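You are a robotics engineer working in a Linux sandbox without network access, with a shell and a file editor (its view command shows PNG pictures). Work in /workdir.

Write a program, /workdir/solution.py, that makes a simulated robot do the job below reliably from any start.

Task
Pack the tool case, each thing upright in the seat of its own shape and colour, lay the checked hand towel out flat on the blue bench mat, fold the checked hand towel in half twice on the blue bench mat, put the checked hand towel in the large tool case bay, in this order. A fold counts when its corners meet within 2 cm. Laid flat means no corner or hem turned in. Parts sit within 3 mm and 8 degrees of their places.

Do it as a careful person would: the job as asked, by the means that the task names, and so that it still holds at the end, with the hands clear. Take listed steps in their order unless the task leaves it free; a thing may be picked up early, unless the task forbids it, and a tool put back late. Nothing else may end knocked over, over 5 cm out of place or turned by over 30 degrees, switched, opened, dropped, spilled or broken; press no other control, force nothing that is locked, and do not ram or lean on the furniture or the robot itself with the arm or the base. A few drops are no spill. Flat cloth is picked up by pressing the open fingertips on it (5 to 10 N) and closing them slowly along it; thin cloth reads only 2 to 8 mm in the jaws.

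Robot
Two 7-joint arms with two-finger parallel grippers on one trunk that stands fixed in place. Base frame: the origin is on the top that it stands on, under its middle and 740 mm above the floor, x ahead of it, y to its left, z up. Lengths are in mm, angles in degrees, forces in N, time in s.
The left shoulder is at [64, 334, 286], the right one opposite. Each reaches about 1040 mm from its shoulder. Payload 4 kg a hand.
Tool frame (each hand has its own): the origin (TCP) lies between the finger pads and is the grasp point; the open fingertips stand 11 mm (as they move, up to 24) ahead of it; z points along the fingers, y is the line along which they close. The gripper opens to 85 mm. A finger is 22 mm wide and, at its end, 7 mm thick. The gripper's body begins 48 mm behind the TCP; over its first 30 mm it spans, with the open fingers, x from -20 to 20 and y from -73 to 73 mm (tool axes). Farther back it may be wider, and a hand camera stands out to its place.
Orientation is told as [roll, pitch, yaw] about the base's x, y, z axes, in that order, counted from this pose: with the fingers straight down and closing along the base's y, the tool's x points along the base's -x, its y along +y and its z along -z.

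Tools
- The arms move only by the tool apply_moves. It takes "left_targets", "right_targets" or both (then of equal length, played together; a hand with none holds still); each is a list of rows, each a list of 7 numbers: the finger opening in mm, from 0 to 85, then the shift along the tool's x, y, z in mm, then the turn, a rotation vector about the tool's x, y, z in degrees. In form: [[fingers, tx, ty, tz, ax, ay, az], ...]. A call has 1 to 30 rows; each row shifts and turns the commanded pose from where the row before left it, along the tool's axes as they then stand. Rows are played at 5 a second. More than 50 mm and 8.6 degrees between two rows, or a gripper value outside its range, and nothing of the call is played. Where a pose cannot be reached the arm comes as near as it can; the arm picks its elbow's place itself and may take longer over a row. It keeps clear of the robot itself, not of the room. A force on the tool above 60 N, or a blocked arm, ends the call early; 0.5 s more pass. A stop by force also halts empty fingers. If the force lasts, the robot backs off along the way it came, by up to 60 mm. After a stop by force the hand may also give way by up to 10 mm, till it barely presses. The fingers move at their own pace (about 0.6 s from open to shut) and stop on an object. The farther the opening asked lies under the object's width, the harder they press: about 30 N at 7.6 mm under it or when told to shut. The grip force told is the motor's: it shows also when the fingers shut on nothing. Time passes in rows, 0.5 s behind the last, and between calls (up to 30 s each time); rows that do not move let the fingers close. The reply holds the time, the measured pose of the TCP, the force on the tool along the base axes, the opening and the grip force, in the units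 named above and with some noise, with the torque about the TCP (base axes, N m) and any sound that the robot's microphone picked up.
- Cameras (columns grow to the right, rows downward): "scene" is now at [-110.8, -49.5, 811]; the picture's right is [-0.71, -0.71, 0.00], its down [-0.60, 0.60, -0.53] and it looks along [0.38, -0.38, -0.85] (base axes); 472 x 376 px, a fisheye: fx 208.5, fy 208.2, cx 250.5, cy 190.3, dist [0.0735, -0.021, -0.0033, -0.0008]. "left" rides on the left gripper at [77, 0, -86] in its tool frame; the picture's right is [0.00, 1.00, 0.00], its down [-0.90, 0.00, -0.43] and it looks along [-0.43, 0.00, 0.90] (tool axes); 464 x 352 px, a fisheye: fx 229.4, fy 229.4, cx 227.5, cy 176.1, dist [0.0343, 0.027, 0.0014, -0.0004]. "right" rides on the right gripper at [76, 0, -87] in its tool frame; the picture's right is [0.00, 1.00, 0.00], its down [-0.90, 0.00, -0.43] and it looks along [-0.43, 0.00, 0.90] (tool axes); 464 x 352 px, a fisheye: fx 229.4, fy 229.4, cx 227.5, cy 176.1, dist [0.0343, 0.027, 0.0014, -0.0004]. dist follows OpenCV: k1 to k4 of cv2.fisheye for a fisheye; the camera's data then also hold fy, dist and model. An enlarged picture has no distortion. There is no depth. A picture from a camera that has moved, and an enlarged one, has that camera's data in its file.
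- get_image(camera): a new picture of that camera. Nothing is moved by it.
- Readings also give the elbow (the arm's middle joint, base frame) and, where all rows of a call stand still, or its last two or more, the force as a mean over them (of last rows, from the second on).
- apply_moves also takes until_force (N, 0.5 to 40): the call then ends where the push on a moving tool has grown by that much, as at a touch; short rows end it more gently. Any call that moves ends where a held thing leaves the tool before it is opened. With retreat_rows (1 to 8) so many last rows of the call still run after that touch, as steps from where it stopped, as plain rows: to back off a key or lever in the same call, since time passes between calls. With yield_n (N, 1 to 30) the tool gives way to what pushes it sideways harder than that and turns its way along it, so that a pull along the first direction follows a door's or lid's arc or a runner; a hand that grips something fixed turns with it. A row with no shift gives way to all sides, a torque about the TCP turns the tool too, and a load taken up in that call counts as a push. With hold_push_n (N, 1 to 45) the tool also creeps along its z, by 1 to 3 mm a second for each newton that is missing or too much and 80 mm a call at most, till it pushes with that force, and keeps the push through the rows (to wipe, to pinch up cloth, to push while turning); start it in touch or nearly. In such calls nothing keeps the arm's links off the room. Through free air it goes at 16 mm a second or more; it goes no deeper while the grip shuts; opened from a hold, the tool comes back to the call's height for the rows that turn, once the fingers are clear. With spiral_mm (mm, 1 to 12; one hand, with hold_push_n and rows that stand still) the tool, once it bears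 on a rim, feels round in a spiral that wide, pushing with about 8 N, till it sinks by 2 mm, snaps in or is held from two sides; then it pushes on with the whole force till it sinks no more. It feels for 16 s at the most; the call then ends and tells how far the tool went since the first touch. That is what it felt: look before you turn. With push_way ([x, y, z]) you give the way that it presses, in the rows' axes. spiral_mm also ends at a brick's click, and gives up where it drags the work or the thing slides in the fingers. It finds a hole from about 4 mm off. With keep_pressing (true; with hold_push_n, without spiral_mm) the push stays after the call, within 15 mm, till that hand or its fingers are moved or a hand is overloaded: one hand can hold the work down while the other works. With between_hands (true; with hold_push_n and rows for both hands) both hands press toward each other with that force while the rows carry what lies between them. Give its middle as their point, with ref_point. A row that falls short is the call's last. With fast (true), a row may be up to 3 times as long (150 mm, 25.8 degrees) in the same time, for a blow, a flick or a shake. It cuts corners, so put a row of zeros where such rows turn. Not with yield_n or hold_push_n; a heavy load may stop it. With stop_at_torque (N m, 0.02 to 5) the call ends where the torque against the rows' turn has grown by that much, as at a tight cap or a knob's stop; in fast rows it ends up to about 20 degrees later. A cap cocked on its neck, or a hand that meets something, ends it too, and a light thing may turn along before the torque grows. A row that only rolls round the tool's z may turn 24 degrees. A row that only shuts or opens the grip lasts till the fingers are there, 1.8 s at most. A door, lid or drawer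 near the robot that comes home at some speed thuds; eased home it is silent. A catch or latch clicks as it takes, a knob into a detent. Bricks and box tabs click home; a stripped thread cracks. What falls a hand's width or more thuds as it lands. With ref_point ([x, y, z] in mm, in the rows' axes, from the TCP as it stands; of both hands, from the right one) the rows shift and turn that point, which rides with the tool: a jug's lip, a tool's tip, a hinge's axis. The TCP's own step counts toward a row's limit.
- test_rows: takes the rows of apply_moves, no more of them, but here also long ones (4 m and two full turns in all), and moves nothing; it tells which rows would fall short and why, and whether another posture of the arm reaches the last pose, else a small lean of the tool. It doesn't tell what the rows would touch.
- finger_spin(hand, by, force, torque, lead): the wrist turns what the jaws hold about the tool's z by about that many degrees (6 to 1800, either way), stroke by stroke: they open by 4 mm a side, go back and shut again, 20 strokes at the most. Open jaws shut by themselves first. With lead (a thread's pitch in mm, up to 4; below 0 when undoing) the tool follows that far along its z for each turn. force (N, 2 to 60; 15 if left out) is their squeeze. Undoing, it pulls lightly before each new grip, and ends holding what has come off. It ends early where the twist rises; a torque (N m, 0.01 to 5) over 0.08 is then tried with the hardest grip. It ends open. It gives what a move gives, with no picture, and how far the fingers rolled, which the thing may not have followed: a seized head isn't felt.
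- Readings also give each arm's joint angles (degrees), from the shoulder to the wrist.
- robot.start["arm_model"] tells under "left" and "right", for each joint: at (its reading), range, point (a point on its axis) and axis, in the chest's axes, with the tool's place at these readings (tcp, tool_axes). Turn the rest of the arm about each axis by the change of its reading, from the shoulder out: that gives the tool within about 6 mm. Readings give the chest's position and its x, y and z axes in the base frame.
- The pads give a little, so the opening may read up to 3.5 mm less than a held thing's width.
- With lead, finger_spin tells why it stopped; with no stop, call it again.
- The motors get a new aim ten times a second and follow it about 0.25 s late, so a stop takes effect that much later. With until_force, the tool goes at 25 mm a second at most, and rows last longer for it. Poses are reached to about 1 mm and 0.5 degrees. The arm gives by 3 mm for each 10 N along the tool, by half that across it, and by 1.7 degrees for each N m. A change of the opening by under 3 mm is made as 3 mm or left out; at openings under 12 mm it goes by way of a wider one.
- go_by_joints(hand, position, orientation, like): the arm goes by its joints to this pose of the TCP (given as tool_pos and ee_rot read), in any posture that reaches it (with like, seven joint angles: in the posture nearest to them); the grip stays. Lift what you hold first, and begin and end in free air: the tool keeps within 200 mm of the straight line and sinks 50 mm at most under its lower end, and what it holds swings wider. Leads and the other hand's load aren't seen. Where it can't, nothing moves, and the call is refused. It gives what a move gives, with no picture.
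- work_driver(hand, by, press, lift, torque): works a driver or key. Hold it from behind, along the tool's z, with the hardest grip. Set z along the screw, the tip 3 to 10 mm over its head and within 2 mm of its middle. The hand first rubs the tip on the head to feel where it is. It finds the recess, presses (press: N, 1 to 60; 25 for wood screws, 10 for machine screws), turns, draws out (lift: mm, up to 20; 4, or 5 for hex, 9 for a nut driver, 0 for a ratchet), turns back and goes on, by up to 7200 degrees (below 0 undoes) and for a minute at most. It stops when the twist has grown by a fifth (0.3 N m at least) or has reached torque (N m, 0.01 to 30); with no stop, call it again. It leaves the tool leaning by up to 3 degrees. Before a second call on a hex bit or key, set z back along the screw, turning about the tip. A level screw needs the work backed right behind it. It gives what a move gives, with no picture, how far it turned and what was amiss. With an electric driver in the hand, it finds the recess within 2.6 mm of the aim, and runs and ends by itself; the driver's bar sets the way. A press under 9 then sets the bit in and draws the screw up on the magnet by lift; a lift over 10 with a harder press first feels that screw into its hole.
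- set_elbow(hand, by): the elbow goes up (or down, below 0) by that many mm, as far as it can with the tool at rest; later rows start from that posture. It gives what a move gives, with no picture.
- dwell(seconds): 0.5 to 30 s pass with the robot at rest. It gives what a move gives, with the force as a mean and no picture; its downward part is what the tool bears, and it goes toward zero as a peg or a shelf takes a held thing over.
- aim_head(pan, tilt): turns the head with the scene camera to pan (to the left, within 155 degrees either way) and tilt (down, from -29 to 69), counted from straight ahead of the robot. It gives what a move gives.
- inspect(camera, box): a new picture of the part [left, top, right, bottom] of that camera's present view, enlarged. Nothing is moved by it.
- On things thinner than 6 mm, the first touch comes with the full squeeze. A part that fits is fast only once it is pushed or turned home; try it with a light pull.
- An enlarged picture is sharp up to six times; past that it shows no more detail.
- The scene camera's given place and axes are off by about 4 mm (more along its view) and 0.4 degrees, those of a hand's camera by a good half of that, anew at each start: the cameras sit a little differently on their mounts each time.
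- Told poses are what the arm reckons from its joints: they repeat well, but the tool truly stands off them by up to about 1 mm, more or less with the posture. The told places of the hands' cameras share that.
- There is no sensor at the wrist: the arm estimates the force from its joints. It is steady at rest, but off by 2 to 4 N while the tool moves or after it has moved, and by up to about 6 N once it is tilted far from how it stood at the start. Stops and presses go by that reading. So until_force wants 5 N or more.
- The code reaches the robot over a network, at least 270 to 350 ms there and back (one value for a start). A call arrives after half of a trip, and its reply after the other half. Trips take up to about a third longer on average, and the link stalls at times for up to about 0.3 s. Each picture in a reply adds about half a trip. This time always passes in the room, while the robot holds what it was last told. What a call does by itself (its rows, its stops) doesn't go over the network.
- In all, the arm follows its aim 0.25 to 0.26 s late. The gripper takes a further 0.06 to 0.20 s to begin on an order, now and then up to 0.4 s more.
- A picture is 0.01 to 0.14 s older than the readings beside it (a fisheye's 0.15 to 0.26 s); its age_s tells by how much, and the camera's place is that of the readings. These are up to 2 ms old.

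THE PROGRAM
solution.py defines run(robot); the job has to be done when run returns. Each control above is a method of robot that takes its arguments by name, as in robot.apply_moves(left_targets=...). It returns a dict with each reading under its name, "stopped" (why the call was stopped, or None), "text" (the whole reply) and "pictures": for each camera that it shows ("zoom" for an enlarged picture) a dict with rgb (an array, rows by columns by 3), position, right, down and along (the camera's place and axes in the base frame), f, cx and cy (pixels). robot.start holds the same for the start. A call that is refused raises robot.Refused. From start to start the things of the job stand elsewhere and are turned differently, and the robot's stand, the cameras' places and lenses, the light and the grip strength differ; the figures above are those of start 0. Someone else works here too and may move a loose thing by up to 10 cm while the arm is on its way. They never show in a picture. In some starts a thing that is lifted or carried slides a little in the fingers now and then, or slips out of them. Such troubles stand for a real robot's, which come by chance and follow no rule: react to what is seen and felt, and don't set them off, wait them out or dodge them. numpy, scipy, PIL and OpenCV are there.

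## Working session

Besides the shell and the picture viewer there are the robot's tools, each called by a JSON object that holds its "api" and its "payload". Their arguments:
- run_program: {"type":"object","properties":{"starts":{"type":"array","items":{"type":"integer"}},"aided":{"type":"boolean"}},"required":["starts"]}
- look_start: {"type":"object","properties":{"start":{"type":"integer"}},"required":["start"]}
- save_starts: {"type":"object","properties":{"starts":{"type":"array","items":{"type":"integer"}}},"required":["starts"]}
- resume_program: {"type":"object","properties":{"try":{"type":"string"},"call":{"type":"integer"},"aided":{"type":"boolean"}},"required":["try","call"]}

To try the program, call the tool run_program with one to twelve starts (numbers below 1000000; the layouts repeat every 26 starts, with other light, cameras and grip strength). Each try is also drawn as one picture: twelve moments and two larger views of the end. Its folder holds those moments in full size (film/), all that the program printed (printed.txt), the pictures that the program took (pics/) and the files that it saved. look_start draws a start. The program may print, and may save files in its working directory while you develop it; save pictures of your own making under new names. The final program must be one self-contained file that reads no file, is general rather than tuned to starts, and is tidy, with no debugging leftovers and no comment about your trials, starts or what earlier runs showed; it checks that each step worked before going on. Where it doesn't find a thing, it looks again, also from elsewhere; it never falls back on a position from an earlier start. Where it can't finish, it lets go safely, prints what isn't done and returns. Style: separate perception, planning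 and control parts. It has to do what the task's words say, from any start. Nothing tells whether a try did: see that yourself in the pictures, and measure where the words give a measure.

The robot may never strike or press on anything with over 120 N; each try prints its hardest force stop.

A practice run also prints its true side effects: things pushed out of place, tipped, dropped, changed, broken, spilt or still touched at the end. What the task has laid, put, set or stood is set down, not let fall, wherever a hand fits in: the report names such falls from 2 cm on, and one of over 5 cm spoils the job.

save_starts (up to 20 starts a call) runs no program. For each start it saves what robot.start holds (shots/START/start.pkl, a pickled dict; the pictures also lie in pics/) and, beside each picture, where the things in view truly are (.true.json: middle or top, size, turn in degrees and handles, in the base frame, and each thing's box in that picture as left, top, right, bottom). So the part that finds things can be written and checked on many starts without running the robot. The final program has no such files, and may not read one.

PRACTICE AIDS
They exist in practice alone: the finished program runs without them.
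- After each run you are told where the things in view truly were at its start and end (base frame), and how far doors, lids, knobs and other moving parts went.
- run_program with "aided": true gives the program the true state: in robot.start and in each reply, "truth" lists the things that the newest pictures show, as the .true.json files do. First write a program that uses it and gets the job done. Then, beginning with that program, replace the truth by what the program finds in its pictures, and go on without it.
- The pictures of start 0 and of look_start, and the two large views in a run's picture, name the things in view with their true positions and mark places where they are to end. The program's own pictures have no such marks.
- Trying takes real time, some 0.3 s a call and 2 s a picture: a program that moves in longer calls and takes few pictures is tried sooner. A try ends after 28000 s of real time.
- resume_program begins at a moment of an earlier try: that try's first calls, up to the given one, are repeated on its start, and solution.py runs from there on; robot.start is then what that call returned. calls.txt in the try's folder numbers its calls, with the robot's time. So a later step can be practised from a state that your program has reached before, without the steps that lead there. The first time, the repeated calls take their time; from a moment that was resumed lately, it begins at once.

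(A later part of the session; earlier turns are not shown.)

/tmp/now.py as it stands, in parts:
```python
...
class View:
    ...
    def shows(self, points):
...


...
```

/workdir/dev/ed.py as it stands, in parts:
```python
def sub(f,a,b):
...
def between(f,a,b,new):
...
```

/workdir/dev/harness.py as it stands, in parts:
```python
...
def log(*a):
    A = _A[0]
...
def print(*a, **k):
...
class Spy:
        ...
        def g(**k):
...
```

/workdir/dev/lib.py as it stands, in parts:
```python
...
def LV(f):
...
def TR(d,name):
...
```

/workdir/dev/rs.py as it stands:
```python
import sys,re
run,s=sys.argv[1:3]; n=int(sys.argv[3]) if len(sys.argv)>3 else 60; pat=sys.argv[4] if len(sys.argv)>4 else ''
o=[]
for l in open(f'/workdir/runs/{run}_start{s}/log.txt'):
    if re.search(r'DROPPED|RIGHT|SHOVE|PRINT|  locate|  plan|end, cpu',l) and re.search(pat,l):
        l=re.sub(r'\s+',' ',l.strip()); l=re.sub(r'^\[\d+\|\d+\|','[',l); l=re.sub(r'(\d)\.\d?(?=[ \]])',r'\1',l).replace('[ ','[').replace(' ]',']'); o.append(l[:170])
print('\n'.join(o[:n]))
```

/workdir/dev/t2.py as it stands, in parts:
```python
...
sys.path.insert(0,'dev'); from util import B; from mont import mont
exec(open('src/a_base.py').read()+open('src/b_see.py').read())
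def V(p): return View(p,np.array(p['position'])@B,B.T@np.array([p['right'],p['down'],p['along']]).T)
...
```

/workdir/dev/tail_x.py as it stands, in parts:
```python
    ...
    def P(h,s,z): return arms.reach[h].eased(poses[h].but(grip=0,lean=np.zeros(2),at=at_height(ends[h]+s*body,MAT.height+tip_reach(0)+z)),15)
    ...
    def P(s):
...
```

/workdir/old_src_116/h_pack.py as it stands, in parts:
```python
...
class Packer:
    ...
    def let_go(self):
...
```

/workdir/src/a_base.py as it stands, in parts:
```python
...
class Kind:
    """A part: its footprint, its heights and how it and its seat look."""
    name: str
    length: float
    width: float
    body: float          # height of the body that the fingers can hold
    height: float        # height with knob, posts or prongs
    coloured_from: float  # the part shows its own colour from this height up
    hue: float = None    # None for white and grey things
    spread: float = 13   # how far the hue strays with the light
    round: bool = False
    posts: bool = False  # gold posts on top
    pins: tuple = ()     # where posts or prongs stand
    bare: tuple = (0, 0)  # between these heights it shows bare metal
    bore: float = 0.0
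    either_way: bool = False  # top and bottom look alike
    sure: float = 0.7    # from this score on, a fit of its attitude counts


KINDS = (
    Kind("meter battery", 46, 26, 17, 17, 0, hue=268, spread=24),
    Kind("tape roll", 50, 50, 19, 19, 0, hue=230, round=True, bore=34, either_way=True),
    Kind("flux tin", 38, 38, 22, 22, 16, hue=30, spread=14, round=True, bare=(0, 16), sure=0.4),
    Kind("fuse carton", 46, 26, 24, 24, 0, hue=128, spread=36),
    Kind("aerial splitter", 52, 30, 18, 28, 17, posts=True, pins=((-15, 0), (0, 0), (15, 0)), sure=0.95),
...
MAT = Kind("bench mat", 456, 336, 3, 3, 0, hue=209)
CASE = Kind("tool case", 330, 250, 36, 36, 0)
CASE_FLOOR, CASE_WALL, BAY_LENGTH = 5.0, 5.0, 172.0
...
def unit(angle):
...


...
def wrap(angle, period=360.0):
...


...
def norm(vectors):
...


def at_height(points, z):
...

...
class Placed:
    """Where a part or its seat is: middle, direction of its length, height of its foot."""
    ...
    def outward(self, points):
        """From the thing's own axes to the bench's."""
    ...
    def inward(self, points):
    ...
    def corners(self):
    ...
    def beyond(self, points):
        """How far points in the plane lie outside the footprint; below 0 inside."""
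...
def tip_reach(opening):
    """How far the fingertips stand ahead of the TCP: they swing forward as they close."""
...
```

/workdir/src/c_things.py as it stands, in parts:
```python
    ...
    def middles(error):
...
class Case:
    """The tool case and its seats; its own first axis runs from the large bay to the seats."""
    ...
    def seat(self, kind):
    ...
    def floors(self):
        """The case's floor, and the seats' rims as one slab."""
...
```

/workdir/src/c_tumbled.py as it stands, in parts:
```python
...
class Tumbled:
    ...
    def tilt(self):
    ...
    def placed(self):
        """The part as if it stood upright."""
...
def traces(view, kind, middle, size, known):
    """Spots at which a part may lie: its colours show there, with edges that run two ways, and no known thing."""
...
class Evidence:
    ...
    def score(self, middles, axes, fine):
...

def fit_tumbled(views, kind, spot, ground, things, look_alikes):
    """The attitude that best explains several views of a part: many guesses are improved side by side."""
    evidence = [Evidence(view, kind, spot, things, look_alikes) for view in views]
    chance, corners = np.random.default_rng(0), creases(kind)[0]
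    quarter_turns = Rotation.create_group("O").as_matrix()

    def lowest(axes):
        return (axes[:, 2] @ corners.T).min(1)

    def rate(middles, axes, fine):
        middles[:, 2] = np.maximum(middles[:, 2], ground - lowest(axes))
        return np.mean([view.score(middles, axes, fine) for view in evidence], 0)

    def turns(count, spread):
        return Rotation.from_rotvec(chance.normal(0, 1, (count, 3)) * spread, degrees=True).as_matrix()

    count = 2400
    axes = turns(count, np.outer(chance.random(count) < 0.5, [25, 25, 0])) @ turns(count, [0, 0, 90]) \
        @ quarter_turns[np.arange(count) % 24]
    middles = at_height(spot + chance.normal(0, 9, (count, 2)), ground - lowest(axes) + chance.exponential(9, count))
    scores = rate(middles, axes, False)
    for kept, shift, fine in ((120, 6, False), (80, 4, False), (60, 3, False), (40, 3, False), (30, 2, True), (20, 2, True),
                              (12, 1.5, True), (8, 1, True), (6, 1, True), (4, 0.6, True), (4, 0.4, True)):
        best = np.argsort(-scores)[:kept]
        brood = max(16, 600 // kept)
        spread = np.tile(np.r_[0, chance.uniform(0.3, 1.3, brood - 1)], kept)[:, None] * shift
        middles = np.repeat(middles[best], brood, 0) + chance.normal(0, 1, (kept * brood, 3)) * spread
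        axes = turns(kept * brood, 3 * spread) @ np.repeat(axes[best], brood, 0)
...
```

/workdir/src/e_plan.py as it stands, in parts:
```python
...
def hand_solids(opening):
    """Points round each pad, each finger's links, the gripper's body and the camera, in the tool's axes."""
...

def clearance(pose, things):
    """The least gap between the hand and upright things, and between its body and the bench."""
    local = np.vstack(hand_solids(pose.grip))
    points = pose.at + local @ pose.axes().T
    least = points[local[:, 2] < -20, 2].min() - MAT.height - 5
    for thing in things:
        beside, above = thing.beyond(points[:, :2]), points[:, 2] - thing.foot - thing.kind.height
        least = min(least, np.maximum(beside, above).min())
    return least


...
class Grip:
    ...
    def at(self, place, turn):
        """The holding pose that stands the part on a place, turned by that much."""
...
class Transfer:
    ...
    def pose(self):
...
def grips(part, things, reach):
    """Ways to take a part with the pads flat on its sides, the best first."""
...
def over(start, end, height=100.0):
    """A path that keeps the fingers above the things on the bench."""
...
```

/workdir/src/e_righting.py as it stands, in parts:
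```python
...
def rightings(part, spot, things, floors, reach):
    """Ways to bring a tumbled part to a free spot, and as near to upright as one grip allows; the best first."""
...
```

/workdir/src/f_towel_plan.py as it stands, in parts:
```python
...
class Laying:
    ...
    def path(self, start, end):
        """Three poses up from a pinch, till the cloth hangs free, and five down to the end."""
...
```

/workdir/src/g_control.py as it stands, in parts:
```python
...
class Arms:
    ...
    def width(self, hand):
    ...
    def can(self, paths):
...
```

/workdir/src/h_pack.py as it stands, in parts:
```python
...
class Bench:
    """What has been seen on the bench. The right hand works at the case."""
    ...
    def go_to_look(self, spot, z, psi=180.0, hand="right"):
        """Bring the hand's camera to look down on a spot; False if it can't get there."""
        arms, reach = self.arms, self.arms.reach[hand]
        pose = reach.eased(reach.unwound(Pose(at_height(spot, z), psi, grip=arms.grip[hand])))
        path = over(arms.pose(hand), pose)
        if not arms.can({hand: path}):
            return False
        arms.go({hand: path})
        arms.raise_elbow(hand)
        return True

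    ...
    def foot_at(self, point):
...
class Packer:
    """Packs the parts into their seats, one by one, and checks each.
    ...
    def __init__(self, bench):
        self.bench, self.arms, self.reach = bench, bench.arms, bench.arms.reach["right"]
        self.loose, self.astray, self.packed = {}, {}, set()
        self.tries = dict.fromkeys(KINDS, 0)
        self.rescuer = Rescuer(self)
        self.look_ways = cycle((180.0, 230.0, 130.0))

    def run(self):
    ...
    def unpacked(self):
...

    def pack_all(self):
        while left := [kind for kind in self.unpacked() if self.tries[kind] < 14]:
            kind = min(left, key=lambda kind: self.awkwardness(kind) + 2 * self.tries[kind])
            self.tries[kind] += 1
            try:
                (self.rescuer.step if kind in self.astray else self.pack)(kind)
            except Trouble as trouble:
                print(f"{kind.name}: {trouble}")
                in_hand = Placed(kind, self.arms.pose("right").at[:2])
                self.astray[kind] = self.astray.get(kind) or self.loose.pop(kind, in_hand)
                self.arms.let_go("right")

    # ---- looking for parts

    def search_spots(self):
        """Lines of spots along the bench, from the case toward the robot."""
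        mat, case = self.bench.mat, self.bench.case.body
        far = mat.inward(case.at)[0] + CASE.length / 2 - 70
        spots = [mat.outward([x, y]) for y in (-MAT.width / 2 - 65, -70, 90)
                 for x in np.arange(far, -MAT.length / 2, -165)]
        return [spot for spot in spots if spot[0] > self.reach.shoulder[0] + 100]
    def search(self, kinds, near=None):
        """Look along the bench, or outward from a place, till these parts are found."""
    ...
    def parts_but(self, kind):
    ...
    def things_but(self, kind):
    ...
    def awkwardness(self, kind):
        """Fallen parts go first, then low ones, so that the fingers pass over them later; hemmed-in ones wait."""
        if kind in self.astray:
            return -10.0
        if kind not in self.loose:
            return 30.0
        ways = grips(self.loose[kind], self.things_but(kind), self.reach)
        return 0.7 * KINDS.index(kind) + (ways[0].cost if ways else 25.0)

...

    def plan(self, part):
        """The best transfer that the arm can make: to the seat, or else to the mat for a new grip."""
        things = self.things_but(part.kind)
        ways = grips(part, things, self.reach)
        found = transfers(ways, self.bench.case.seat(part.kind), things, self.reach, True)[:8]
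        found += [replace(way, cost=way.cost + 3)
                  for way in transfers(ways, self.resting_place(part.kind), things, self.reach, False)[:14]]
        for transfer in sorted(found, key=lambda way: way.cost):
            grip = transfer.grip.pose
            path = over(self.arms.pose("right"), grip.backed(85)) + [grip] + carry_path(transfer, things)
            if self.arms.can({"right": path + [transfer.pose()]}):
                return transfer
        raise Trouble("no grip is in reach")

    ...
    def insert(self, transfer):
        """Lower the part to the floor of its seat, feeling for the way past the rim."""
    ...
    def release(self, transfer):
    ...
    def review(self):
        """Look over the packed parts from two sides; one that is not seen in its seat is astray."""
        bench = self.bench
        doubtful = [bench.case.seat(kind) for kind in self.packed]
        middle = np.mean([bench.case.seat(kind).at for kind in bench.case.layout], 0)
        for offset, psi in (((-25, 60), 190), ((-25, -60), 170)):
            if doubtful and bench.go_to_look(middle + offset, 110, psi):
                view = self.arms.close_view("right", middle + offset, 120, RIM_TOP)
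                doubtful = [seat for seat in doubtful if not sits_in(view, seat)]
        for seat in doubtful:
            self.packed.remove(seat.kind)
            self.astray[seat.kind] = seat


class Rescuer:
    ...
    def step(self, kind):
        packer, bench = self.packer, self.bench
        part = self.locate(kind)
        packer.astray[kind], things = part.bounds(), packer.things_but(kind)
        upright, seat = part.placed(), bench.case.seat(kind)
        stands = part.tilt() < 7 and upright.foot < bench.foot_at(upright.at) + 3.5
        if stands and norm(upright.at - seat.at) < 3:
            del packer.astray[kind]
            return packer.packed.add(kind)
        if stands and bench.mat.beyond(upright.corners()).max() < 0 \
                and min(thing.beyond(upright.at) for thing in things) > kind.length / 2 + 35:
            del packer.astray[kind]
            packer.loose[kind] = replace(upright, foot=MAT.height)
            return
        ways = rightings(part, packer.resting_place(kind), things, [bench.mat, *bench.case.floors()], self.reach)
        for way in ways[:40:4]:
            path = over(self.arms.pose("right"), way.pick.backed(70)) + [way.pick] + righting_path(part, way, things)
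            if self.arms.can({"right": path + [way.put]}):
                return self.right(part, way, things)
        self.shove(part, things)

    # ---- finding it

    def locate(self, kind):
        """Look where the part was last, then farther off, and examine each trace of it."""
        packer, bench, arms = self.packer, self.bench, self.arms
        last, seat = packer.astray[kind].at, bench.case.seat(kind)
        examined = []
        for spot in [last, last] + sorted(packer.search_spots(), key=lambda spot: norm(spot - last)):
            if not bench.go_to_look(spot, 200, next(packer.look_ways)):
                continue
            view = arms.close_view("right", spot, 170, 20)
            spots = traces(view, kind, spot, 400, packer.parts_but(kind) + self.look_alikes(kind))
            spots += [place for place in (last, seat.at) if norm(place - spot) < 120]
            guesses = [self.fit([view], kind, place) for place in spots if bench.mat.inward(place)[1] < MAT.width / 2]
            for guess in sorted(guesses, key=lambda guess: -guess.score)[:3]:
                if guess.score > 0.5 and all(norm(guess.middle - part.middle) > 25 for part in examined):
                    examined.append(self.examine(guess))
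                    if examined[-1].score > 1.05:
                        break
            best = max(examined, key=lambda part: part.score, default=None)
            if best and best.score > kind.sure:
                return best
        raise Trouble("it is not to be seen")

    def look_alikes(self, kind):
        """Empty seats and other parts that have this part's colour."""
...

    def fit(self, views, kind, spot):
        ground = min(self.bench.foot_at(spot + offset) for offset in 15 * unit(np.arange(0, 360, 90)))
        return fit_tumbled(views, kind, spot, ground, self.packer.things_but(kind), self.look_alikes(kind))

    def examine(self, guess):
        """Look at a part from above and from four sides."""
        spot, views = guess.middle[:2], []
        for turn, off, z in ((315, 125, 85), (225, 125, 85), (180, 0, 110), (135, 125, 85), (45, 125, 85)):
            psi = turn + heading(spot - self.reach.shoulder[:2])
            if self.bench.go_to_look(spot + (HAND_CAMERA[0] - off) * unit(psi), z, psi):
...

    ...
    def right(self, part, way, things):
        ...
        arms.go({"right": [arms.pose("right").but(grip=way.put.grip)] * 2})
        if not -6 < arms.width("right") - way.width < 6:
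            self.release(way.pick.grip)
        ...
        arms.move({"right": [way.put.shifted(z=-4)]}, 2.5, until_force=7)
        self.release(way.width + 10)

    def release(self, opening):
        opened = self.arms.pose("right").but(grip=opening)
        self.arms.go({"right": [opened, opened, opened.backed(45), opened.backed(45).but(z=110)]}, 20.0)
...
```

```bash
cd /workdir && ls runs | sed 's/_start.*//' | sort | uniq -c | awk '{printf "%s:%s ",$2,$1}'; echo; grep -l "slipped out" runs/*/printed.txt | grep -v "11[67]_" | while read f; do echo "$(dirname $f | cut -d/ -f2) $(grep -v '^$' $f | tr '\n' ';' | cut -c1-200)"; done; for r in $(grep -l "check<pack" runs/*/log.txt | grep -v "11[67]_" | cut -d/ -f2 | cut -d_ -f1 | uniq -c | awk '{print $2":"$1}'); do echo -n "$r "; done
```

```text
002:1 004:1 006:1 007:1 008:1 009:1 010:1 011:1 012:1 013:1 014:6 015:1 016:2 017:1 018:6 019:12 020:6 021:6 022:1 023:1 024:1 025:1 026:1 027:1 028:1 029:1 030:1 031:1 032:1 033:1 034:1 035:1 036:1 037:1 038:1 039:1 040:1 041:1 042:1 043:1 044:1 045:1 046:1 047:1 048:1 049:1 050:1 051:1 052:1 053:1 054:1 055:1 056:1 057:1 058:1 059:1 060:1 061:1 062:1 063:1 064:1 065:1 066:1 067:1 068:1 069:1 070:1 071:1 072:1 073:1 074:12 075:1 076:1 077:1 078:1 079:1 080:1 081:1 082:1 083:1 084:1 085:1 086:1 087:1 088:1 089:1 090:1 091:1 092:1 093:1 094:1 095:1 096:1 097:12 098:12 099:1 100:1 101:1 102:1 103:1 104:1 105:12 106:12 107:1 108:1 109:1 110:1 111:12 112:1 113:12 114:1 115:1 116:12 117:12 
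016:2 018:5 019:10 
```

```bash
cd /workdir && python3 dev/rs.py 117 11 30 | tail -17 | cut -c1-160; grep -n "find_large\|fit_thing tool" runs/117_start11/log.txt | sed -n 1,8p | cut -c1-150
```

```text
[c442] locate tape roll mid [880 -60 23] tilt 1 s1.46 TRUE [880 -60 24 152 0]
[c443] RIGHT tape roll pick [880 -60 37 167 0 1 64] w 50 put [466 124 26 180 0 0 40] after tilt 0 cost 2.2
[c481] locate tape roll mid [467 125 12] tilt 0 s1.28 TRUE [466 124 13 165 0]
[c483] plan flux tin grip [625 -212 35 180 10 -0 52] -> [966 -30 40 180 10 -0 28] cost 0.1/0 seated True
[c490] DROPPED flux tin [830 -84 16 128 0]
[c490] PRINT flux tin: it slipped out
[c520] locate flux tin mid [831 -84 16] tilt 0 s1.65 TRUE [830 -84 16 128 0]
[c520] SHOVE flux tin
[c556] locate flux tin mid [833 -85 16] tilt 0 s1.77 TRUE [832 -85 16 130 0]
[c557] RIGHT flux tin pick [833 -85 39 271 -0 -0 52] w 38 put [465 44 37 270 -0 -0 28] after tilt 0 cost 2.9
[c562] PRINT flux tin: it slipped out
[c590] locate flux tin mid [457 6 31] tilt 5 s1.49 TRUE [456 5 33 21 3]
[c591] RIGHT flux tin pick [456 7 45 227 3 -3 52] w 38 put [466 45 28 240 -1 -2 28] after tilt 0 cost 1.5
[c594] PRINT flux tin: the fingers came down on something
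[c647] locate flux tin mid [457 6 31] tilt 6 s1.53 TRUE [456 7 33 21 3]
[c648] RIGHT flux tin pick [457 7 45 212 2 -4 52] w 38 put [466 45 28 210 -2 -1 28] after tilt 0 cost 1.5
[c651] PRINT flux tin: the fingers came down on something
2:[1|2|c2]   find_large bench mat [ 338. -280.] yaw 135.0 foot 0.0 s0.84
357:[839|733|c529]   find_large tool case [837.6  18.8] yaw 0.0 foot 0.0 s0.76 TRUE [840.1  13.5  18.   -0.1   0. ] err [-2.5  5.3] 0.1
358:[839|734|c529]   fit_thing tool case [839.7  15.2] yaw -0.2 foot 0.0 s0.73 TRUE [840.1  13.5  18.   -0.1   0. ] err [-0.4  1.7] -0.1
```

```bash
cd /workdir && grep -E "c5(19|2[0-9]|5[6-9]|6[0-2])\]" runs/117_start11/log.txt | grep -v "view\|elbow" | sed 's/ j\[.*el-\?[0-9]*//' | tr -s ' ' | cut -c1-210; grep -il "slip\|left the tool" runs/01[4-9]*/log.txt runs/02[01]*/log.txt | while read f; do echo $f $(grep -i "PRINT" $f | cut -c1-130 | tr '\n' ';'); done | cut -c1-330
```

```text
[816|713|c520] examine flux tin mid [831.8 -84.9 16.1] tilt 0 s1.65 TRUE [830.6 -84.8 16. 128.9 0. ]
[816|713|c520] locate flux tin mid [831.8 -84.9 16.1] tilt 0 s1.65 TRUE [830.6 -84.8 16. 128.9 0. ]
[816|714|c520] SHOVE flux tin
[827|721|c521] _go2<shove r [832.5 -84.8 70.8 270. 0.1 0.1 0. ] e[ 0.7 0.1 0.7 -0. ] w0.0 gf32.0 F[-0.1 -0.8 2.1] 
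[830|724|c522] shove<_shove r [831.1 -84.8 50.8 270. 0.1 0.1 0. ] e[-0.6 0. 10.8 -0. ] w0.0 gf30.7 F[-0.9 -0.6 2.5] stopped in row 10 (right hand): the force on the tool changed by as much as was asked; the
[832|727|c523] shove<_shove r [801.5 -67.8 51.2 269.9 0.1 -0.3 0. ] e[ 0.7 -0.5 0.4 -0.1] w0.0 gf31.2 F[-2.7 -2.1 9.6] 
[834|729|c524] _go2<shove r [801.3 -67.9 105.2 269.9 0.1 -0. 85. ] e[-0.2 -0.1 -4.8 -0. ] w84.7 gf0.1 F[-1.1 -0.8 0.1] 
[836|731|c526] _go2<go_to_look r [729.9 -24.2 331. 270. 0.1 -0. 85. ] e[ 0.3 1. 1. -0. ] w84.7 gf0.1 F[-0.3 -0.7 0.4] 
[839|733|c529] find_large tool case [837.6 18.8] yaw 0.0 foot 0.0 s0.76 TRUE [840.1 13.5 18. -0.1 0. ] err [-2.5 5.3] 0.1
[839|734|c529] fit_thing tool case [839.7 15.2] yaw -0.2 foot 0.0 s0.73 TRUE [840.1 13.5 18. -0.1 0. ] err [-0.4 1.7] -0.1
[839|734|c529] find_seats [('finder', [905.8, 91.1], 0.3), ('roll', [963.6, 30.6], 0.29), ('battery', [896.8, -15.1], 0.33), ('carton', [972.3, 96.5], 0.3), ('tin', [968.5, -29.9], 0.29), ('reel', [968.3, -78.3
[884|773|c556] examine flux tin mid [833.2 -85.5 16.1] tilt 0 s1.77 TRUE [832.8 -85.5 16. 130.9 0. ]
[884|773|c556] locate flux tin mid [833.2 -85.5 16.1] tilt 0 s1.77 TRUE [832.8 -85.5 16. 130.9 0. ]
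[884|777|c557] RIGHT flux tin pick [833.3 -85.5 39. 271. -0.2 -0. 52. ] w 38 put [465.8 44.9 37. 270. -0. -0.1 28. ] after tilt 0 cost 2.9
[894|781|c558] _go2<right r [833.7 -86. 108.5 270.7 -0.3 -0. 52. ] e[ 0.2 -0.5 -0.5 -0.3] w52.1 gf0.1 F[-0.8 -1.1 0.3] 
[896|782|c559] _go2<settle r [833.8 -85.1 85.1 271.4 -0.1 -0. 52. ] e[0.4 0.4 1.1 0.4] w52.1 gf0.1 F[-1.6 0.1 -0.6] 
[899|784|c560] right<_right r [833.8 -85.2 38.4 270.9 -0.2 -0. 52. ] e[ 0.5 0.3 -0.6 -0.1] w52.1 gf0.0 F[-1. -0.3 1.2] 
[905|790|c561] _go2<right r [834.3 -85.3 39.3 270.1 -0.1 0.1 28. ] e[ 0.6 -0.1 0.9 -0.8] w40.1 gf40.2 F[ 0.6 -1.2 2.4] 
[909|795|c562] _go2<right r [464.6 41.8 51.3 270.8 0.6 -0.3 28. ] e[-1.2 -3.1 4.3 0.8] w28.3 gf2.9 F[ 3. -1.8 4.8] 
[909|795|c562] PRINT flux tin: it slipped out
runs/018_start3/log.txt [95|78|c64] PRINT tape roll: a move was stopped: stopped in row 5 (right hand): the held thing left the tool; the commanded pose i;[328|262|c228] PRINT power adaptor: it doesn't stay in one place;[356|282|c247] PRINT left [];
runs/019_start15/log.txt [140|135|c97] PRINT meter battery: it didn't go into its seat;[274|267|c177] PRINT solder reel: a move was stopped: stopped in row 18 (right hand): the held thing left the tool; the commanded ;[457|444|c310] PRINT aerial splitter: it is not to be seen;[518|485|c360] PRINT aerial splitter: it is not to be
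runs/019_start3/log.txt [215|212|c140] PRINT signal finder: a move was stopped: stopped in row 13 (right hand): the held thing left the tool; the commande;[368|392|c246] PRINT left [];
runs/019_start8/log.txt [190|181|c118] PRINT aerial splitter: the fingers did not close on it as they should;[215|213|c131] PRINT solder reel: a move was stopped: stopped in row 3 (right hand): the held thing left the tool; the commanded p;[275|275|c167] PRINT aerial splitter: a move was stopped: stopped in row 11 (right hand): 
runs/019_start9/log.txt [313|315|c184] PRINT signal finder: it didn't go into its seat;[332|331|c195] PRINT signal finder: a move was stopped: stopped in row 8 (right hand): the held thing left the tool; the commanded;[373|375|c224] PRINT signal finder: it doesn't sit in its seat;[412|409|c247] PRINT signal finder: it didn't go 
runs/020_start3/log.txt [60|79|c41] PRINT towel: the fingers hold no cloth;[88|132|c59] PRINT towel: a move was stopped: stopped in row 17 (right hand): the held thing left the tool; the commanded pose is ;[162|314|c97] PRINT towel: a move was stopped: stopped in row 16 (right hand): the force on the tool passed its limit at 69 
runs/021_start3/log.txt [65|79|c42] PRINT towel: the fingers hold no cloth;[122|202|c71] PRINT towel: a move was stopped: stopped in row 23 (right hand): the held thing left the tool; the commanded pose is;[157|246|c91] PRINT towel: the fingers hold no cloth;[233|358|c132] PRINT it won't lie flat;
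```

```bash
cd /workdir && cat > dev/ns.py <<'E'
import sys,re
for a in sys.argv[2:]:
    s,name=a.split(':'); L=open(f'/workdir/runs/{sys.argv[1]}_start{s}/log.txt').read().split('\n')
    i=next(i for i,l in enumerate(L) if name in l and 'not to be seen' in l)
    j=max(k for k in range(i) if re.search('PRINT|RIGHT|  plan|  locate|sits_in|review',L[k]))
    v=[int(re.search(r'c(\d+)\]',l).group(1)) for l in L[j:i] if ' view ' in l]
    print(a,'views',v[:3],v[-1],len(v))
    for l in [l for l in L[j:i] if 'examine ' in l and ' view ' not in l and 'go_to' not in l and 'cannot' not in l][:3]: print('  ',re.sub(r'\s+',' ',l)[8:150])
E
python3 dev/ns.py 117 0:splitter 0:finder 0:adaptor 2:reel 3:splitter 4:battery 6:battery 7:carton 7:reel 5:tin 11:battery; cat dev/pm.py
```

```text
0:splitter views [1327, 1333, 1340] 1621 62
   94|c1367] examine aerial splitter mid [458.9 30.5 47.2] tilt 167 s0.43 TRUE [461.9 45.3 17. 32.7 0. ]
   25|c1390] examine aerial splitter mid [463.4 51. 57.4] tilt 170 s0.39 TRUE [461.9 45.3 17. 32.7 0. ]
   64|c1419] examine aerial splitter mid [466.2 52.1 47.9] tilt 165 s0.35 TRUE [461.9 45.3 17. 32.7 0. ]
# pm.py cols size run start:call ... raw views
from lib import *
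ims=[]
for a in sys.argv[4:]:
    s,c=a.split(':'); d=LV(f'/workdir/runs/{sys.argv[3]}_start{s}/views/{int(c):04d}.pkl'); im=u8(d['view'].rgb)
    im=cv2.resize(im,(int(sys.argv[2]),)*2,interpolation=cv2.INTER_AREA); cv2.putText(im,a,(4,16),0,.5,(0,0,255),1); ims.append(im)
mont(ims,'/workdir/view/a.png',int(sys.argv[1]),int(sys.argv[2]))Traceback (most recent call last):
  File "/workdir/dev/ns.py", line 7, in <module>
    print(a,'views',v[:3],v[-1],len(v))
                          ~^^^^
IndexError: list index out of range
```

```bash
cd /workdir && sed -i 's/print(a,.views.,v\[:3\],v\[-1\],len(v))/print(a,"views",v[:3],len(v))/' dev/ns.py && python3 dev/ns.py 117 0:finder 0:adaptor 2:reel 3:splitter 4:battery 6:battery 7:carton 7:reel 5:tin 11:battery; grep -n -B6 -m1 "finder: it is not to be" runs/117_start0/log.txt | cut -c1-330
```

```text
0:finder views [] 0
0:adaptor views [] 0
2:reel views [1673, 1677, 1681] 54
   03|c1694] examine solder reel mid [989.2 -84.4 21.6] tilt 81 s-0.27 TRUE [ 586.9 -182.2 14. 204.4 90. ]
   33|c1717] examine solder reel mid [968. -68.4 28. ] tilt 87 s-0.29 TRUE [ 586.9 -182.2 14. 204.4 90. ]
   74|c1744] examine solder reel mid [915.4 29.1 106.6] tilt 88 s-0.22 TRUE [ 586.9 -182.2 14. 204.4 90. ]
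3:splitter views [1540, 1546, 1554] 86
   53|c1581] examine aerial splitter mid [544.6 125.1 21. ] tilt 159 s0.85 TRUE [545.3 124.8 17. -0. 0. ]
   87|c1608] examine aerial splitter mid [672. 126.4 11.7] tilt 169 s0.41 TRUE [545.3 124.8 17. -0. 0. ]
   24|c1636] examine aerial splitter mid [545.4 124.9 21.1] tilt 161 s0.85 TRUE [545.3 124.8 17. -0. 0. ]
4:battery views [97, 102, 107] 25
   |c118] examine meter battery mid [552.9 -12.2 41.9] tilt 79 s-0.19 TRUE [555.1 -18.5 16. 35.1 90. ]
   |c138] examine meter battery mid [557.3 -10. 29.2] tilt 65 s-0.21 TRUE [555.1 -18.5 16. 35.1 90. ]
   |c158] examine meter battery mid [553.4 -13.6 32.5] tilt 76 s0.00 TRUE [555.1 -18.5 16. 35.1 90. ]
6:battery views [1788, 1792, 1797] 20
   09|c1815] examine meter battery mid [901. -19.4 13.6] tilt 0 s0.65 TRUE [900.8 -20. 14. -0.1 0. ]
7:carton views [1681, 1687, 1694] 16
7:reel views [1800, 1806, 1811] 40
   77|c1819] examine solder reel mid [472.1 81.4 18.2] tilt 85 s0.51 TRUE [472.5 81. 17. 12.9 90. ]
   07|c1844] examine solder reel mid [447.5 35.8 24.9] tilt 87 s0.06 TRUE [472.5 81. 17. 12.9 90. ]
   50|c1879] examine solder reel mid [670.8 137.6 14.3] tilt 89 s0.06 TRUE [472.5 81. 17. 12.9 90. ]
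5:tin views [186, 191, 195] 74
   |c209] examine flux tin mid [881.5 83.1 17.4] tilt 178 s0.17 TRUE [909.4 -66.5 16. -25.9 180. ]
   |c233] examine flux tin mid [974.1 -74.6 17.4] tilt 176 s0.24 TRUE [909.4 -66.5 16. -25.9 180. ]
   |c256] examine flux tin mid [896.4 -11.4 20.1] tilt 167 s0.31 TRUE [909.4 -66.5 16. -25.9 180. ]
11:battery views [91, 96, 100] 24
   |c114] examine meter battery mid [545.2 43.7 16.1] tilt 91 s0.66 TRUE [ 545.3 43.2 16. -120.1 90. ]
   |c179] examine meter battery mid [905.6 -17.8 121.3] tilt 89 s-0.19 TRUE [ 545.3 43.2 16. -120.1 90. ]
1193-[2654|2336|c1640] cannot go_to_look<locate [[603, -191, 200, 130, 0, 0, 85]] right hand would fall short: row 1, 2, 3 (row 1: the arm would meet the robot's body; short by 92.0 mm and 23.0 degrees; another posture of the arm reaches the last pose)
1194-[2654|2336|c1641] cannot go_to_look<locate [[438, -190, 200, 180, 0, 0, 85]] right hand would fall short: row 2, 3, 4, 5 (row 2: joint 1, 4 at its end (1 is at the shoulder); short by 53.0 mm and 31.0 degrees; another posture of the arm reaches the last pose)
1195-[2654|2337|c1642] cannot go_to_look<locate [[768, -191, 200, 230, 0, 0, 85]] right hand would fall short: row 1, 2, 3, 4, 5, 6 (row 1: the arm would meet the robot's body; short by 43.0 mm and 16.0 degrees; another posture of the arm reaches the last pose)
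1196-[2654|2338|c1643] cannot go_to_look<locate [[934, 131, 200, 130, 11, 5, 85]] right hand would fall short: row 1, 2, 3 (row 1: the arm would meet the robot's body; short by 241.0 mm and 30.0 degrees; another posture of the arm reaches the last pose)
1197-[2654|2338|c1644] cannot go_to_look<locate [[933, -29, 200, 180, 2, 0, 85]] right hand would fall short: row 1, 2, 3, 4, 5 (row 1: the arm would meet the robot's body; short by 113.0 mm and 23.0 degrees; another posture of the arm reaches the last pose)
1198-[2654|2339|c1645] cannot go_to_look<locate [[933, -192, 200, 230, 0, 0, 85]] right hand would fall short: row 1, 2, 3, 4, 5, 6 (row 1: the arm would meet the robot's body; short by 74.0 mm and 21.0 degrees; another posture of the arm reaches the last pose)
1199:[2654|2339|c1645] PRINT signal finder: it is not to be seen
```

```bash
cd /workdir && grep -n " j\[\|elbow right" runs/117_start0/log.txt | awk -F: '$1<1193' | tail -12 | sed 's/ e\[.*F\[[^]]*\]//' | tr -s ' ' | cut -c1-190; cd dev; python3 pm.py 5 250 117 4:104 4:107 4:111 4:114 4:118 5:186 6:94 6:98 9:146 9:150 7:1681 7:1687 2:1673 7:1800 7:1811 2>&1 | tail -1; ls ../runs/117_start4/views | sed -n 14,26p | tr '\n' ' '
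```

```text
1147:[2604|2281|c1585] _go2<go_to_look r [ 455.4 -191.4 84.9 303.5 -13.9 0.2 85. ] j[-44, 20, 1, 140, -1, 34, 125] el-197 
1149:[2610|2286|c1589] _go2<go_to_look r [ 522.1 -205.1 86.2 213.8 0. 0.1 85. ] j[-30, 18, 23, 141, -18, 24, 58] el-162 
1151:[2615|2290|c1593] _go2<go_to_look r [ 407.1 -218.7 109.6 169.2 -21.4 3.9 85. ] j[-24, 20, 41, 141, -13, 46, 20] el-144 
1152:[2617|2291|c1594] elbow right [-24. 20. 41. 141. -13. 46. 20.] [-33. 19. 28. 140. -9. 45. 14.] [ 407.2 -218.8 109.5 168.7 -21.4 4.1 85. ]
1154:[2622|2297|c1598] _go2<go_to_look r [ 509.3 -273.2 84.5 123.9 -0.2 -0. 85. ] j[-36, 20, 35, 141, -27, 25, -7] el-177 
1155:[2623|2298|c1599] elbow right [-36. 20. 35. 141. -27. 25. -7.] [-55. 18. 11. 140. -9. 22. -27.] [ 509.3 -273. 84.7 123.9 -0.1 -0.1 85. ]
1157:[2629|2303|c1603] _go2<go_to_look r [ 440.4 -260.7 85.1 33.9 -12.9 5.2 85. ] j[-37, 23, 39, 141, -20, 37, -97] el-177 
1158:[2631|2304|c1604] elbow right [-37. 23. 39. 141. -20. 37. -97.] [ -47. 21. 26. 140. -14. 35. -106.] [ 440.5 -260.5 84.9 34. -13. 5.2 85. ]
1168:[2641|2317|c1614] _go2<go_to_look r [ 283.3 -285.7 84.5 118. -2.4 33.9 85. ] j[-149, 33, -25, 139, 13, 46, 5] el-410 
1171:[2647|2323|c1619] _go2<go_to_look r [ 216.3 -266.8 84.8 28.1 21.1 26.5 85. ] j[-163, 30, 14, 140, -7, 45, -13] el-376 
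1183:[2653|2330|c1630] let_go<pack_all r [ 208.5 -275.3 110.5 28.2 21. 26.4 85. ] j[-159, 26, 19, 137, -6, 53, -13] el-359 
1184:[2654|2331|c1631] let_go<pack_all r [ 208.6 -275.2 110.2 28.3 21.1 26.6 85. ] j[-159, 26, 19, 137, -6, 53, -13] el-359 
FileNotFoundError: [Errno 2] No such file or directory: '/workdir/runs/117_start4/views/0104.pkl'
0063.pkl 0067.pkl 0071.pkl 0075.pkl 0080.pkl 0097.pkl 0102.pkl 0107.pkl 0112.pkl 0117.pkl 0122.pkl 0127.pkl 0132.pkl 
```

```bash
cd /workdir/dev; cat > nv.py <<'E'
import sys,glob,os,subprocess
a=[]
for x in sys.argv[4:]:
    s,c=x.split(':'); v=sorted(int(os.path.basename(f)[:4]) for f in glob.glob(f'/workdir/runs/{sys.argv[3]}_start{s}/views/*.pkl')); a.append(f'{s}:{min(v,key=lambda n:abs(n-int(c)))}')
subprocess.run(['python3','pm.py',*sys.argv[1:4],*a])
E
python3 nv.py 5 250 117 4:97 4:102 4:112 11:100 11:110 5:186 6:94 9:146 7:1681 2:1673
```

```text
(no output)
```

View /workdir/view/a.png

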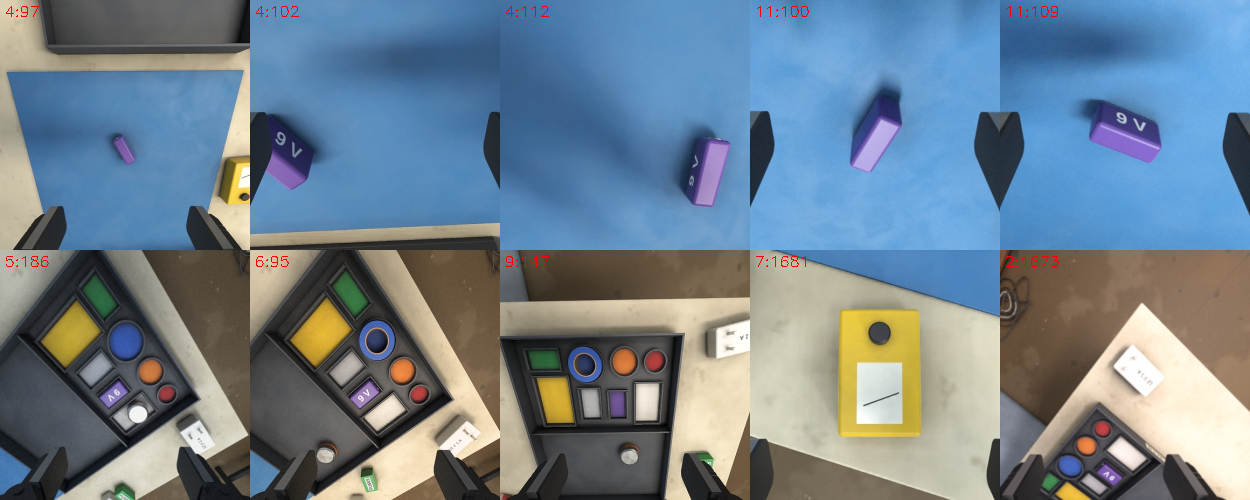

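```bash
cd /workdir && python3 - <<'E'
import sys; sys.path.insert(0,'dev')
from ed import *
f='c_tumbled.py'
sub(f,'''def fit_tumbled(views, kind, spot, ground, things, look_alikes):
    """The attitude that best explains several views of a part: many guesses are improved side by side."""
''','''def fit_tumbled(views, kind, spot, ground, things, look_alikes):
    """The attitude that best explains several views of a part: many guesses are improved side by side.

    ground is the lowest and the highest level on which the part may rest there.
    """
''')
sub(f,'''        middles[:, 2] = np.maximum(middles[:, 2], ground - lowest(axes))
        return np.mean([view.score(middles, axes, fine) for view in evidence], 0)
''','''        under = lowest(axes)
        middles[:, 2] = np.clip(middles[:, 2] + under, *ground) - under
        taken = [(thing.beyond(middles[:, :2]) < 2) & (middles[:, 2] < thing.foot + thing.kind.body + 6) for thing in near]
        return np.mean([view.score(middles, axes, fine) for view in evidence], 0) - np.any(taken, 0)
''')
sub(f,'''    quarter_turns = Rotation.create_group("O").as_matrix()
''','''    quarter_turns = Rotation.create_group("O").as_matrix()
    near = [thing for thing in things if thing.beyond(spot) < 70]
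''')
sub(f,'ground - lowest(axes) + chance','ground[0] - lowest(axes) + chance')
sub('a_base.py','sure: float = 0.7 ','sure: float = 0.5 ')
sub('a_base.py','bare=(0, 16), sure=0.4','bare=(0, 16), sure=0.43')
f='e_plan.py'
sub(f,'''def clearance(pose, things):
    """The least gap between the hand and upright things, and between its body and the bench."""
    local = np.vstack(hand_solids(pose.grip))
''','''def clearance(pose, things):
    """The least gap between the hand, with the space between its fingertips, and upright things or the bench."""
    jaws = at_height(np.outer(np.linspace(-0.5, 0.5, 20), [0, pose.grip]), tip_reach(pose.grip))
    local = np.vstack([*hand_solids(pose.grip), jaws])
''')
f='h_pack.py'
sub(f,'''        path = over(arms.pose(hand), pose)
        if not arms.can({hand: path}):''','''        path = over(arms.pose(hand), pose)
        if norm(spot - reach.shoulder[:2]) < 150 or not arms.can({hand: path}):''')
between(f,'''    def pack_all(self):''','''    # ---- looking for parts''','''    def pack_all(self):
        while left := [kind for kind in self.unpacked() if self.tries[kind] < 14 and self.troubles[kind] < 6]:
            kind = min(left, key=lambda kind: self.awkwardness(kind) + 4 * self.troubles[kind])
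            self.tries[kind] += 1
            try:
                (self.rescuer.step if kind in self.astray else self.pack)(kind)
            except Trouble as trouble:
                print(f"{kind.name}: {trouble}")
                self.troubles[kind] += 1
                in_hand = Placed(kind, self.arms.pose("right").at[:2])
                self.astray[kind] = self.astray.get(kind) or self.loose.pop(kind, in_hand)
                self.arms.let_go("right")

''')
sub(f,'self.tries = dict.fromkeys(KINDS, 0)','self.tries, self.troubles = dict.fromkeys(KINDS, 0), dict.fromkeys(KINDS, 0)')
between(f,'''        """Fallen parts go first''','''    def plan(self, part):''','''        """Fallen parts go first, then those on the mat, then low ones; hemmed-in ones wait."""
        if kind in self.astray:
            return -14.0
        if kind not in self.loose:
            return 30.0
        part = self.loose[kind]
        ways = grips(part, self.things_but(kind), self.reach)
        return (ways[0].cost if ways else 25.0) + (-12 if part.foot == MAT.height else 0.7 * KINDS.index(kind))

    def resting_place(self, kind):
        """A free spot on the mat, where a part can be gripped anew."""
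        things = self.things_but(kind)
        spots = [self.bench.mat.outward(spot) for spot in ((120, 0), (20, 0), (120, 100), (20, 100), (-80, 100))]
        return Placed(kind, max(spots, key=lambda spot: min(75.0, *(thing.beyond(spot) for thing in things))),
                      0.0, MAT.height)

''')
between(f,'''        stands = part.tilt() < 7''','''        ways = rightings(''','''        if part.tilt() < 8 and upright.foot < CASE_FLOOR + 3.5 and norm(upright.at - seat.at) < 3:
            del packer.astray[kind]
            return packer.packed.add(kind)
        if part.tilt() < 15 and upright.foot < 8 and bench.mat.beyond(upright.corners()).max() < 0 \\
                and grips(upright, things, self.reach):
            return self.stands(upright)
''')
sub(f,'''    # ---- finding it
''','''    def stands(self, part):
        del self.packer.astray[part.kind]
        self.packer.loose[part.kind] = replace(part, foot=MAT.height)

    # ---- finding it
''')
sub(f,'''        self.release(way.width + 10)
''','''        self.release(way.width + 10)
        if way.after.tilt() < 1:
            self.stands(way.after.placed())
''')
sub(f,'if not -6 < arms.width("right") - way.width < 6:','if not -6 < arms.width("right") - way.width < 1.5 + part.tilt() % 90 * (90 - part.tilt() % 90) / 400:')
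between(f,'''    def fit(self, views, kind, spot):''','''    def examine(''','''    def fit(self, views, kind, spot):
        bench, things = self.bench, self.packer.things_but(kind)
        lowest = min(bench.foot_at(spot + offset) for offset in 15 * unit(np.arange(0, 360, 90)))
        highest = max([MAT.height] + [thing.foot + thing.kind.height for thing in things + bench.case.floors()
                                      if thing.beyond(spot) < kind.length / 2 + 10])
        return fit_tumbled(views, kind, spot, (lowest, highest + 2), things, self.look_alikes(kind))

''')
sub(f,'''for place in spots if bench.mat.inward(place)[1] < MAT.width / 2]''','''for place in spots
                       if bench.mat.inward(place)[1] < MAT.width / 2 and norm(place - self.reach.shoulder[:2]) > 150]''')
sub(f,'''        for seat in doubtful:
            self.packed.remove''','''        for seat in doubtful:
            self.packed.remove''')
sub(f,'if not -6 < arms.width("right") - way.width < 1.5 + part.tilt() % 90 * (90 - part.tilt() % 90) / 400:','if not -6 < arms.width("right") - way.width < 3:')
E
cat dev/lib.py dev/tt.py dev/sm.py
```

```text
import sys,pickle,glob,json,time,numpy as np,cv2
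sys.path.insert(0,'/workdir/dev'); from util import B,load; from mont import mont
exec(''.join(open(f).read() for f in sorted(glob.glob('/workdir/src/*.py'))))
cv2.setNumThreads(1)
np.set_printoptions(precision=2,suppress=True,linewidth=200)
def V(p): return View(p,np.array(p['position'])@B,B.T@np.array([p['right'],p['down'],p['along']]).T)
def truth(T,k):
    t=T[k.name]; return np.r_[(np.array(t['centre'])@B)[:2],t['yaw']+45+(90 if k.name=='fuse carton' else 0)]
def u8(a): return np.clip(a,0,255).astype(np.uint8)[:,:,::-1].copy()
def LV(f):
    d=pickle.load(open(f,'rb')); d['view']=View(d['picture'],d['position'],d['axes'],d['solids']); return d
def TR(d,name):
    t=d['truth'].get(name); F=d['frame']
    if not t: return None
    if 'own_corners' in t: return np.array(t['own_corners'])@F
    return np.r_[np.array(t['centre'])@F,t['yaw']-heading(F[:2,0])+(90 if name=='fuse carton' else 0),t['tilt']]
from tf import *
S=samples()
def one(i):
    s=S[i]; k,case,mat,parts,alike,foot=scene(s); t=s['truth']; v=SV(s,s['wide'])
    if not v.shows(t[:3]+np.array([[0,0,0],[15,0,0],[-15,0,0],[0,15,0],[0,-15,0]])).all() or i==49: return None
    tw=[Placed(replace(MAT,length=260,width=200),np.array([335.,120]))]
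    F=traces(v,k,s['where'],400,parts+alike+tw)
    R=[fit_tumbled([v],k,p,foot(p),parts+case.walls(),alike) for p in F]
    return i,[(round(f.score,2),round(norm(f.middle[:2]-t[:2]))) for f in R],[f.middle for f in R]
if __name__=='__main__':
  with Pool(2) as p: R=[r for r in p.map(one,[i for i,s in enumerate(S) if any(w in s['kind'] for w in sys.argv[1].split(','))],1) if r]
  ims=[]
  for i,r,M in R:
    s=S[i]; t=s['truth']
    if not r or max(r)[1]>18:
        print(i,s['name'],s['kind'],'tilt',t[4],r); v=SV(s,s['wide'])
        im=u8(v.rgb); cv2.circle(im,tuple(v.pixels(t[:3]).astype(int)),6,(0,255,0),2)
        for j,p in enumerate(M): cv2.putText(im,str(j),tuple(v.pixels(p).astype(int)+[-7,7]),0,.8,(0,0,255),2)
        cv2.putText(im,f'{i} {s["kind"]}',(4,24),0,.8,(0,0,255),2); ims.append(im)
  for k in KINDS:
    r=[x for i,q,_ in R if S[i]['kind']==k.name for x in q]; print(k.name,'true',sorted(a for a,d in r if d<=18)[:5],'false',sorted(a for a,d in r if d>18)[::-1][:8])
  print(len(R)); mont(ims[:24],'/workdir/view/a.png',6,280)
from lib import *
import glob
def samples(runs=('116',)):
    out=[]
    for r in runs:
      for f in sorted(glob.glob(f'/workdir/runs/{r}_*/samples.pkl')):
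        for s in pickle.load(open(f,'rb')):
            s['dir']=f[:-12]; s['name']=f.split('/')[3].replace('_start',':')+':'+str(s['wide']); out.append(s)
    return out
def SV(s,n): return LV(f"{s['dir']}/views/{n:04d}.pkl")['view']
def KD(n): return next(k for k in KINDS if k.name==n)
if __name__=='__main__':
    ims=[]
    for s in [s for s in samples() if sys.argv[1] in s['kind'] and s['truth'][4]>3][:int(sys.argv[2])]:
        for i,n in enumerate(([s['wide']]+s['views']+[s['wide']]*5)[:6]):
            im=cv2.resize(u8(SV(s,n).rgb),(260,260),interpolation=cv2.INTER_AREA)
            if i==0: cv2.putText(im,f"{s['name']} t{s['truth'][4]:.0f}",(4,16),0,.5,(0,0,255),1)
            ims.append(im)
    mont(ims,'/workdir/view/a.png',6,260)
```

```bash
cd /workdir/dev && cat > t7.py <<'E'
from lib import *
import os,re
from types import SimpleNamespace as NS
from multiprocessing import Pool
def state(run,s,c):
    T={}; F=sorted(glob.glob(f'/workdir/runs/{run}_start{s}/views/*.pkl'))
    for f in F:
        if int(os.path.basename(f)[:4])>c: break
        if int(os.path.basename(f)[:4])<c-500 and len(T)>9: continue
        d=LV(f); T.update(d['truth'])
    d['truth']=T; return d
LAY={'meter battery':(57,-33,0),'tape roll':(123,12,0),'flux tin':(125,-45,0),'fuse carton':(131,77,90),'aerial splitter':(59,14,0),'solder reel':(128,-92,0),'signal finder':(64,72,0),'power adaptor':(57,-86,0)}
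def one(a):
    s,c,name=a.split(':'); d=state('117',s,int(c)); k=next(k for k in KINDS if name in k.name); v=d['view']; spot=d['args'][1]
    b=TR(d,'tool case'); body=Placed(CASE,b[:2],wrap(b[3],180))
    case=Case(body,{q:Placed(q,body.outward(LAY[q.name][:2]),body.yaw+LAY[q.name][2]) for q in KINDS})
    bench=Bench(NS(reach={'right':NS(shoulder=np.array([276,-191,286.]))})); bench.mat=Placed(MAT,np.array([425,44.5])); bench.case=case; P=Packer(bench)
    for q in KINDS:
        t=TR(d,q.name)
        if q is k or t is None: continue
        if norm(t[:2]-case.seat(q).at)<8: P.packed.add(q)
        else: P.loose[q]=Placed(q,t[:2],t[3],bench.foot_at(t[:2]))
    R=P.rescuer; t=TR(d,k.name); S=traces(v,k,spot,400,P.parts_but(k)+R.look_alikes(k))
    G=[R.fit([v],k,p) for p in S+[case.seat(k).at]]
    return a,t.round().tolist(),bool(v.shows(t[None,:3])[0]),[(round(g.score,2),round(norm(g.middle[:2]-t[:2])),round(norm(p-t[:2]))) for g,p in zip(G,S+[case.seat(k).at])]
with Pool(2) as p:
    for r in p.map(one,sys.argv[1:],1): print(*r)
E
python3 t7.py 4:97:battery 5:186:tin 5:191:tin 6:95:tin 9:147:tin 2:1673:reel 2:1677:reel 2:1681:reel 7:1800:reel 7:1681:carton; grep "view.*locate" ../runs/117_start2/log.txt | awk -F'[c\\]]' '$2>1670 && $2<1950 {printf "%s ",$2}'; python3 rs.py 117 7 40 'carton' | cut -c1-150 | head -5;  python3 rs.py 117 2 40 'reel' | cut -c1-150 | head -3
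```

```text
4:97:battery [544.0, 47.0, 16.0, 30.0, 90.0] True [(1.35, 1, 10), (1.32, 2, 34), (-0.09, 332, 359)]
5:186:tin [909.0, -66.0, 16.0, -26.0, 180.0] True [(0.57, 52, 20), (0.52, 114, 100), (0.45, 4, 28), (0.69, 150, 113), (0.4, 71, 68)]
5:191:tin [909.0, -66.0, 16.0, -26.0, 180.0] False [(0.57, 124, 114), (0.54, 126, 109), (0.73, 176, 149), (-0.09, 53, 68)]
6:95:tin [761.0, -57.0, 16.0, 91.0, 180.0] True [(0.42, 195, 198), (0.77, 252, 226), (0.5, 190, 161), (0.47, 173, 189), (0.52, 208, 205)]
9:147:tin [799.0, -31.0, 16.0, 5.0, 180.0] True [(0.29, 134, 155), (0.85, 209, 183), (0.38, 125, 131), (0.37, 98, 92), (0.92, 183, 166)]
2:1673:reel [587.0, -182.0, 14.0, 204.0, 90.0] False [(0.28, 355, 358), (0.37, 393, 394), (0.07, 333, 318), (0.52, 414, 415), (0.73, 396, 398)]
2:1677:reel [587.0, -182.0, 14.0, 204.0, 90.0] False [(0.11, 432, 427), (0.42, 384, 355), (0.33, 403, 415), (0.36, 475, 488), (0.63, 403, 398)]
2:1681:reel [587.0, -182.0, 14.0, 204.0, 90.0] False [(0.51, 422, 403), (0.32, 388, 365), (0.6, 416, 432), (0.62, 394, 395), (0.61, 394, 398)]
7:1800:reel [473.0, 81.0, 17.0, 13.0, 90.0] True [(0.8, 0, 13), (0.34, 97, 82), (-0.12, 544, 520)]
7:1681:carton [465.0, 46.0, 15.0, 179.0, 0.0] False [(-0.16, 549, 508)]
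1673 1677 1681 1685 1689 1694 1700 1704 1708 1712 1717 1721 1726 1730 1734 1739 1744 1748 1753 1757 1761 1766 1771 1775 1779 1783 1788 1792 1796 1800 1805 1809 1813 1817 1822 1826 1830 1834 1839 1843 1848 1852 1856 1861 1866 1870 1874 1879 1884 1888 1892 1897 1902 1906 1912 1916 1920 1924 1928 1933 1939 1943 1947 [c411] plan fuse carton grip [560 -208 34 92 0 -10 60] -> [971 95 39 179 10 -0 36] cost 0.6/1 seated True
[c418] PRINT fuse carton: the fingers did not close on it as they should
[c448] locate fuse carton mid [621 -217 12] tilt 3 s1.87 TRUE [621 -217 12 177 0]
[c449] RIGHT fuse carton pick [621 -216 28 177 -0 -3 40] w 26 put [464 43 30 180 0 -0 16] after tilt 0 cost 1.6
[c485] locate fuse carton mid [465 44 15] tilt 2 s1.92 TRUE [465 44 15 179 0]
[c1655] plan solder reel grip [497 -167 36 210 -8 -5 42] -> [967 -66 41 285 2 -9 18] cost 0.2/1 seated True
[c1659] plan solder reel grip [487 -153 36 195 -9 -2 42] -> [967 -66 41 285 2 -9 18] cost 0.2/1 seated True
[c1667] DROPPED solder reel [586 -182 14 204 90]
```

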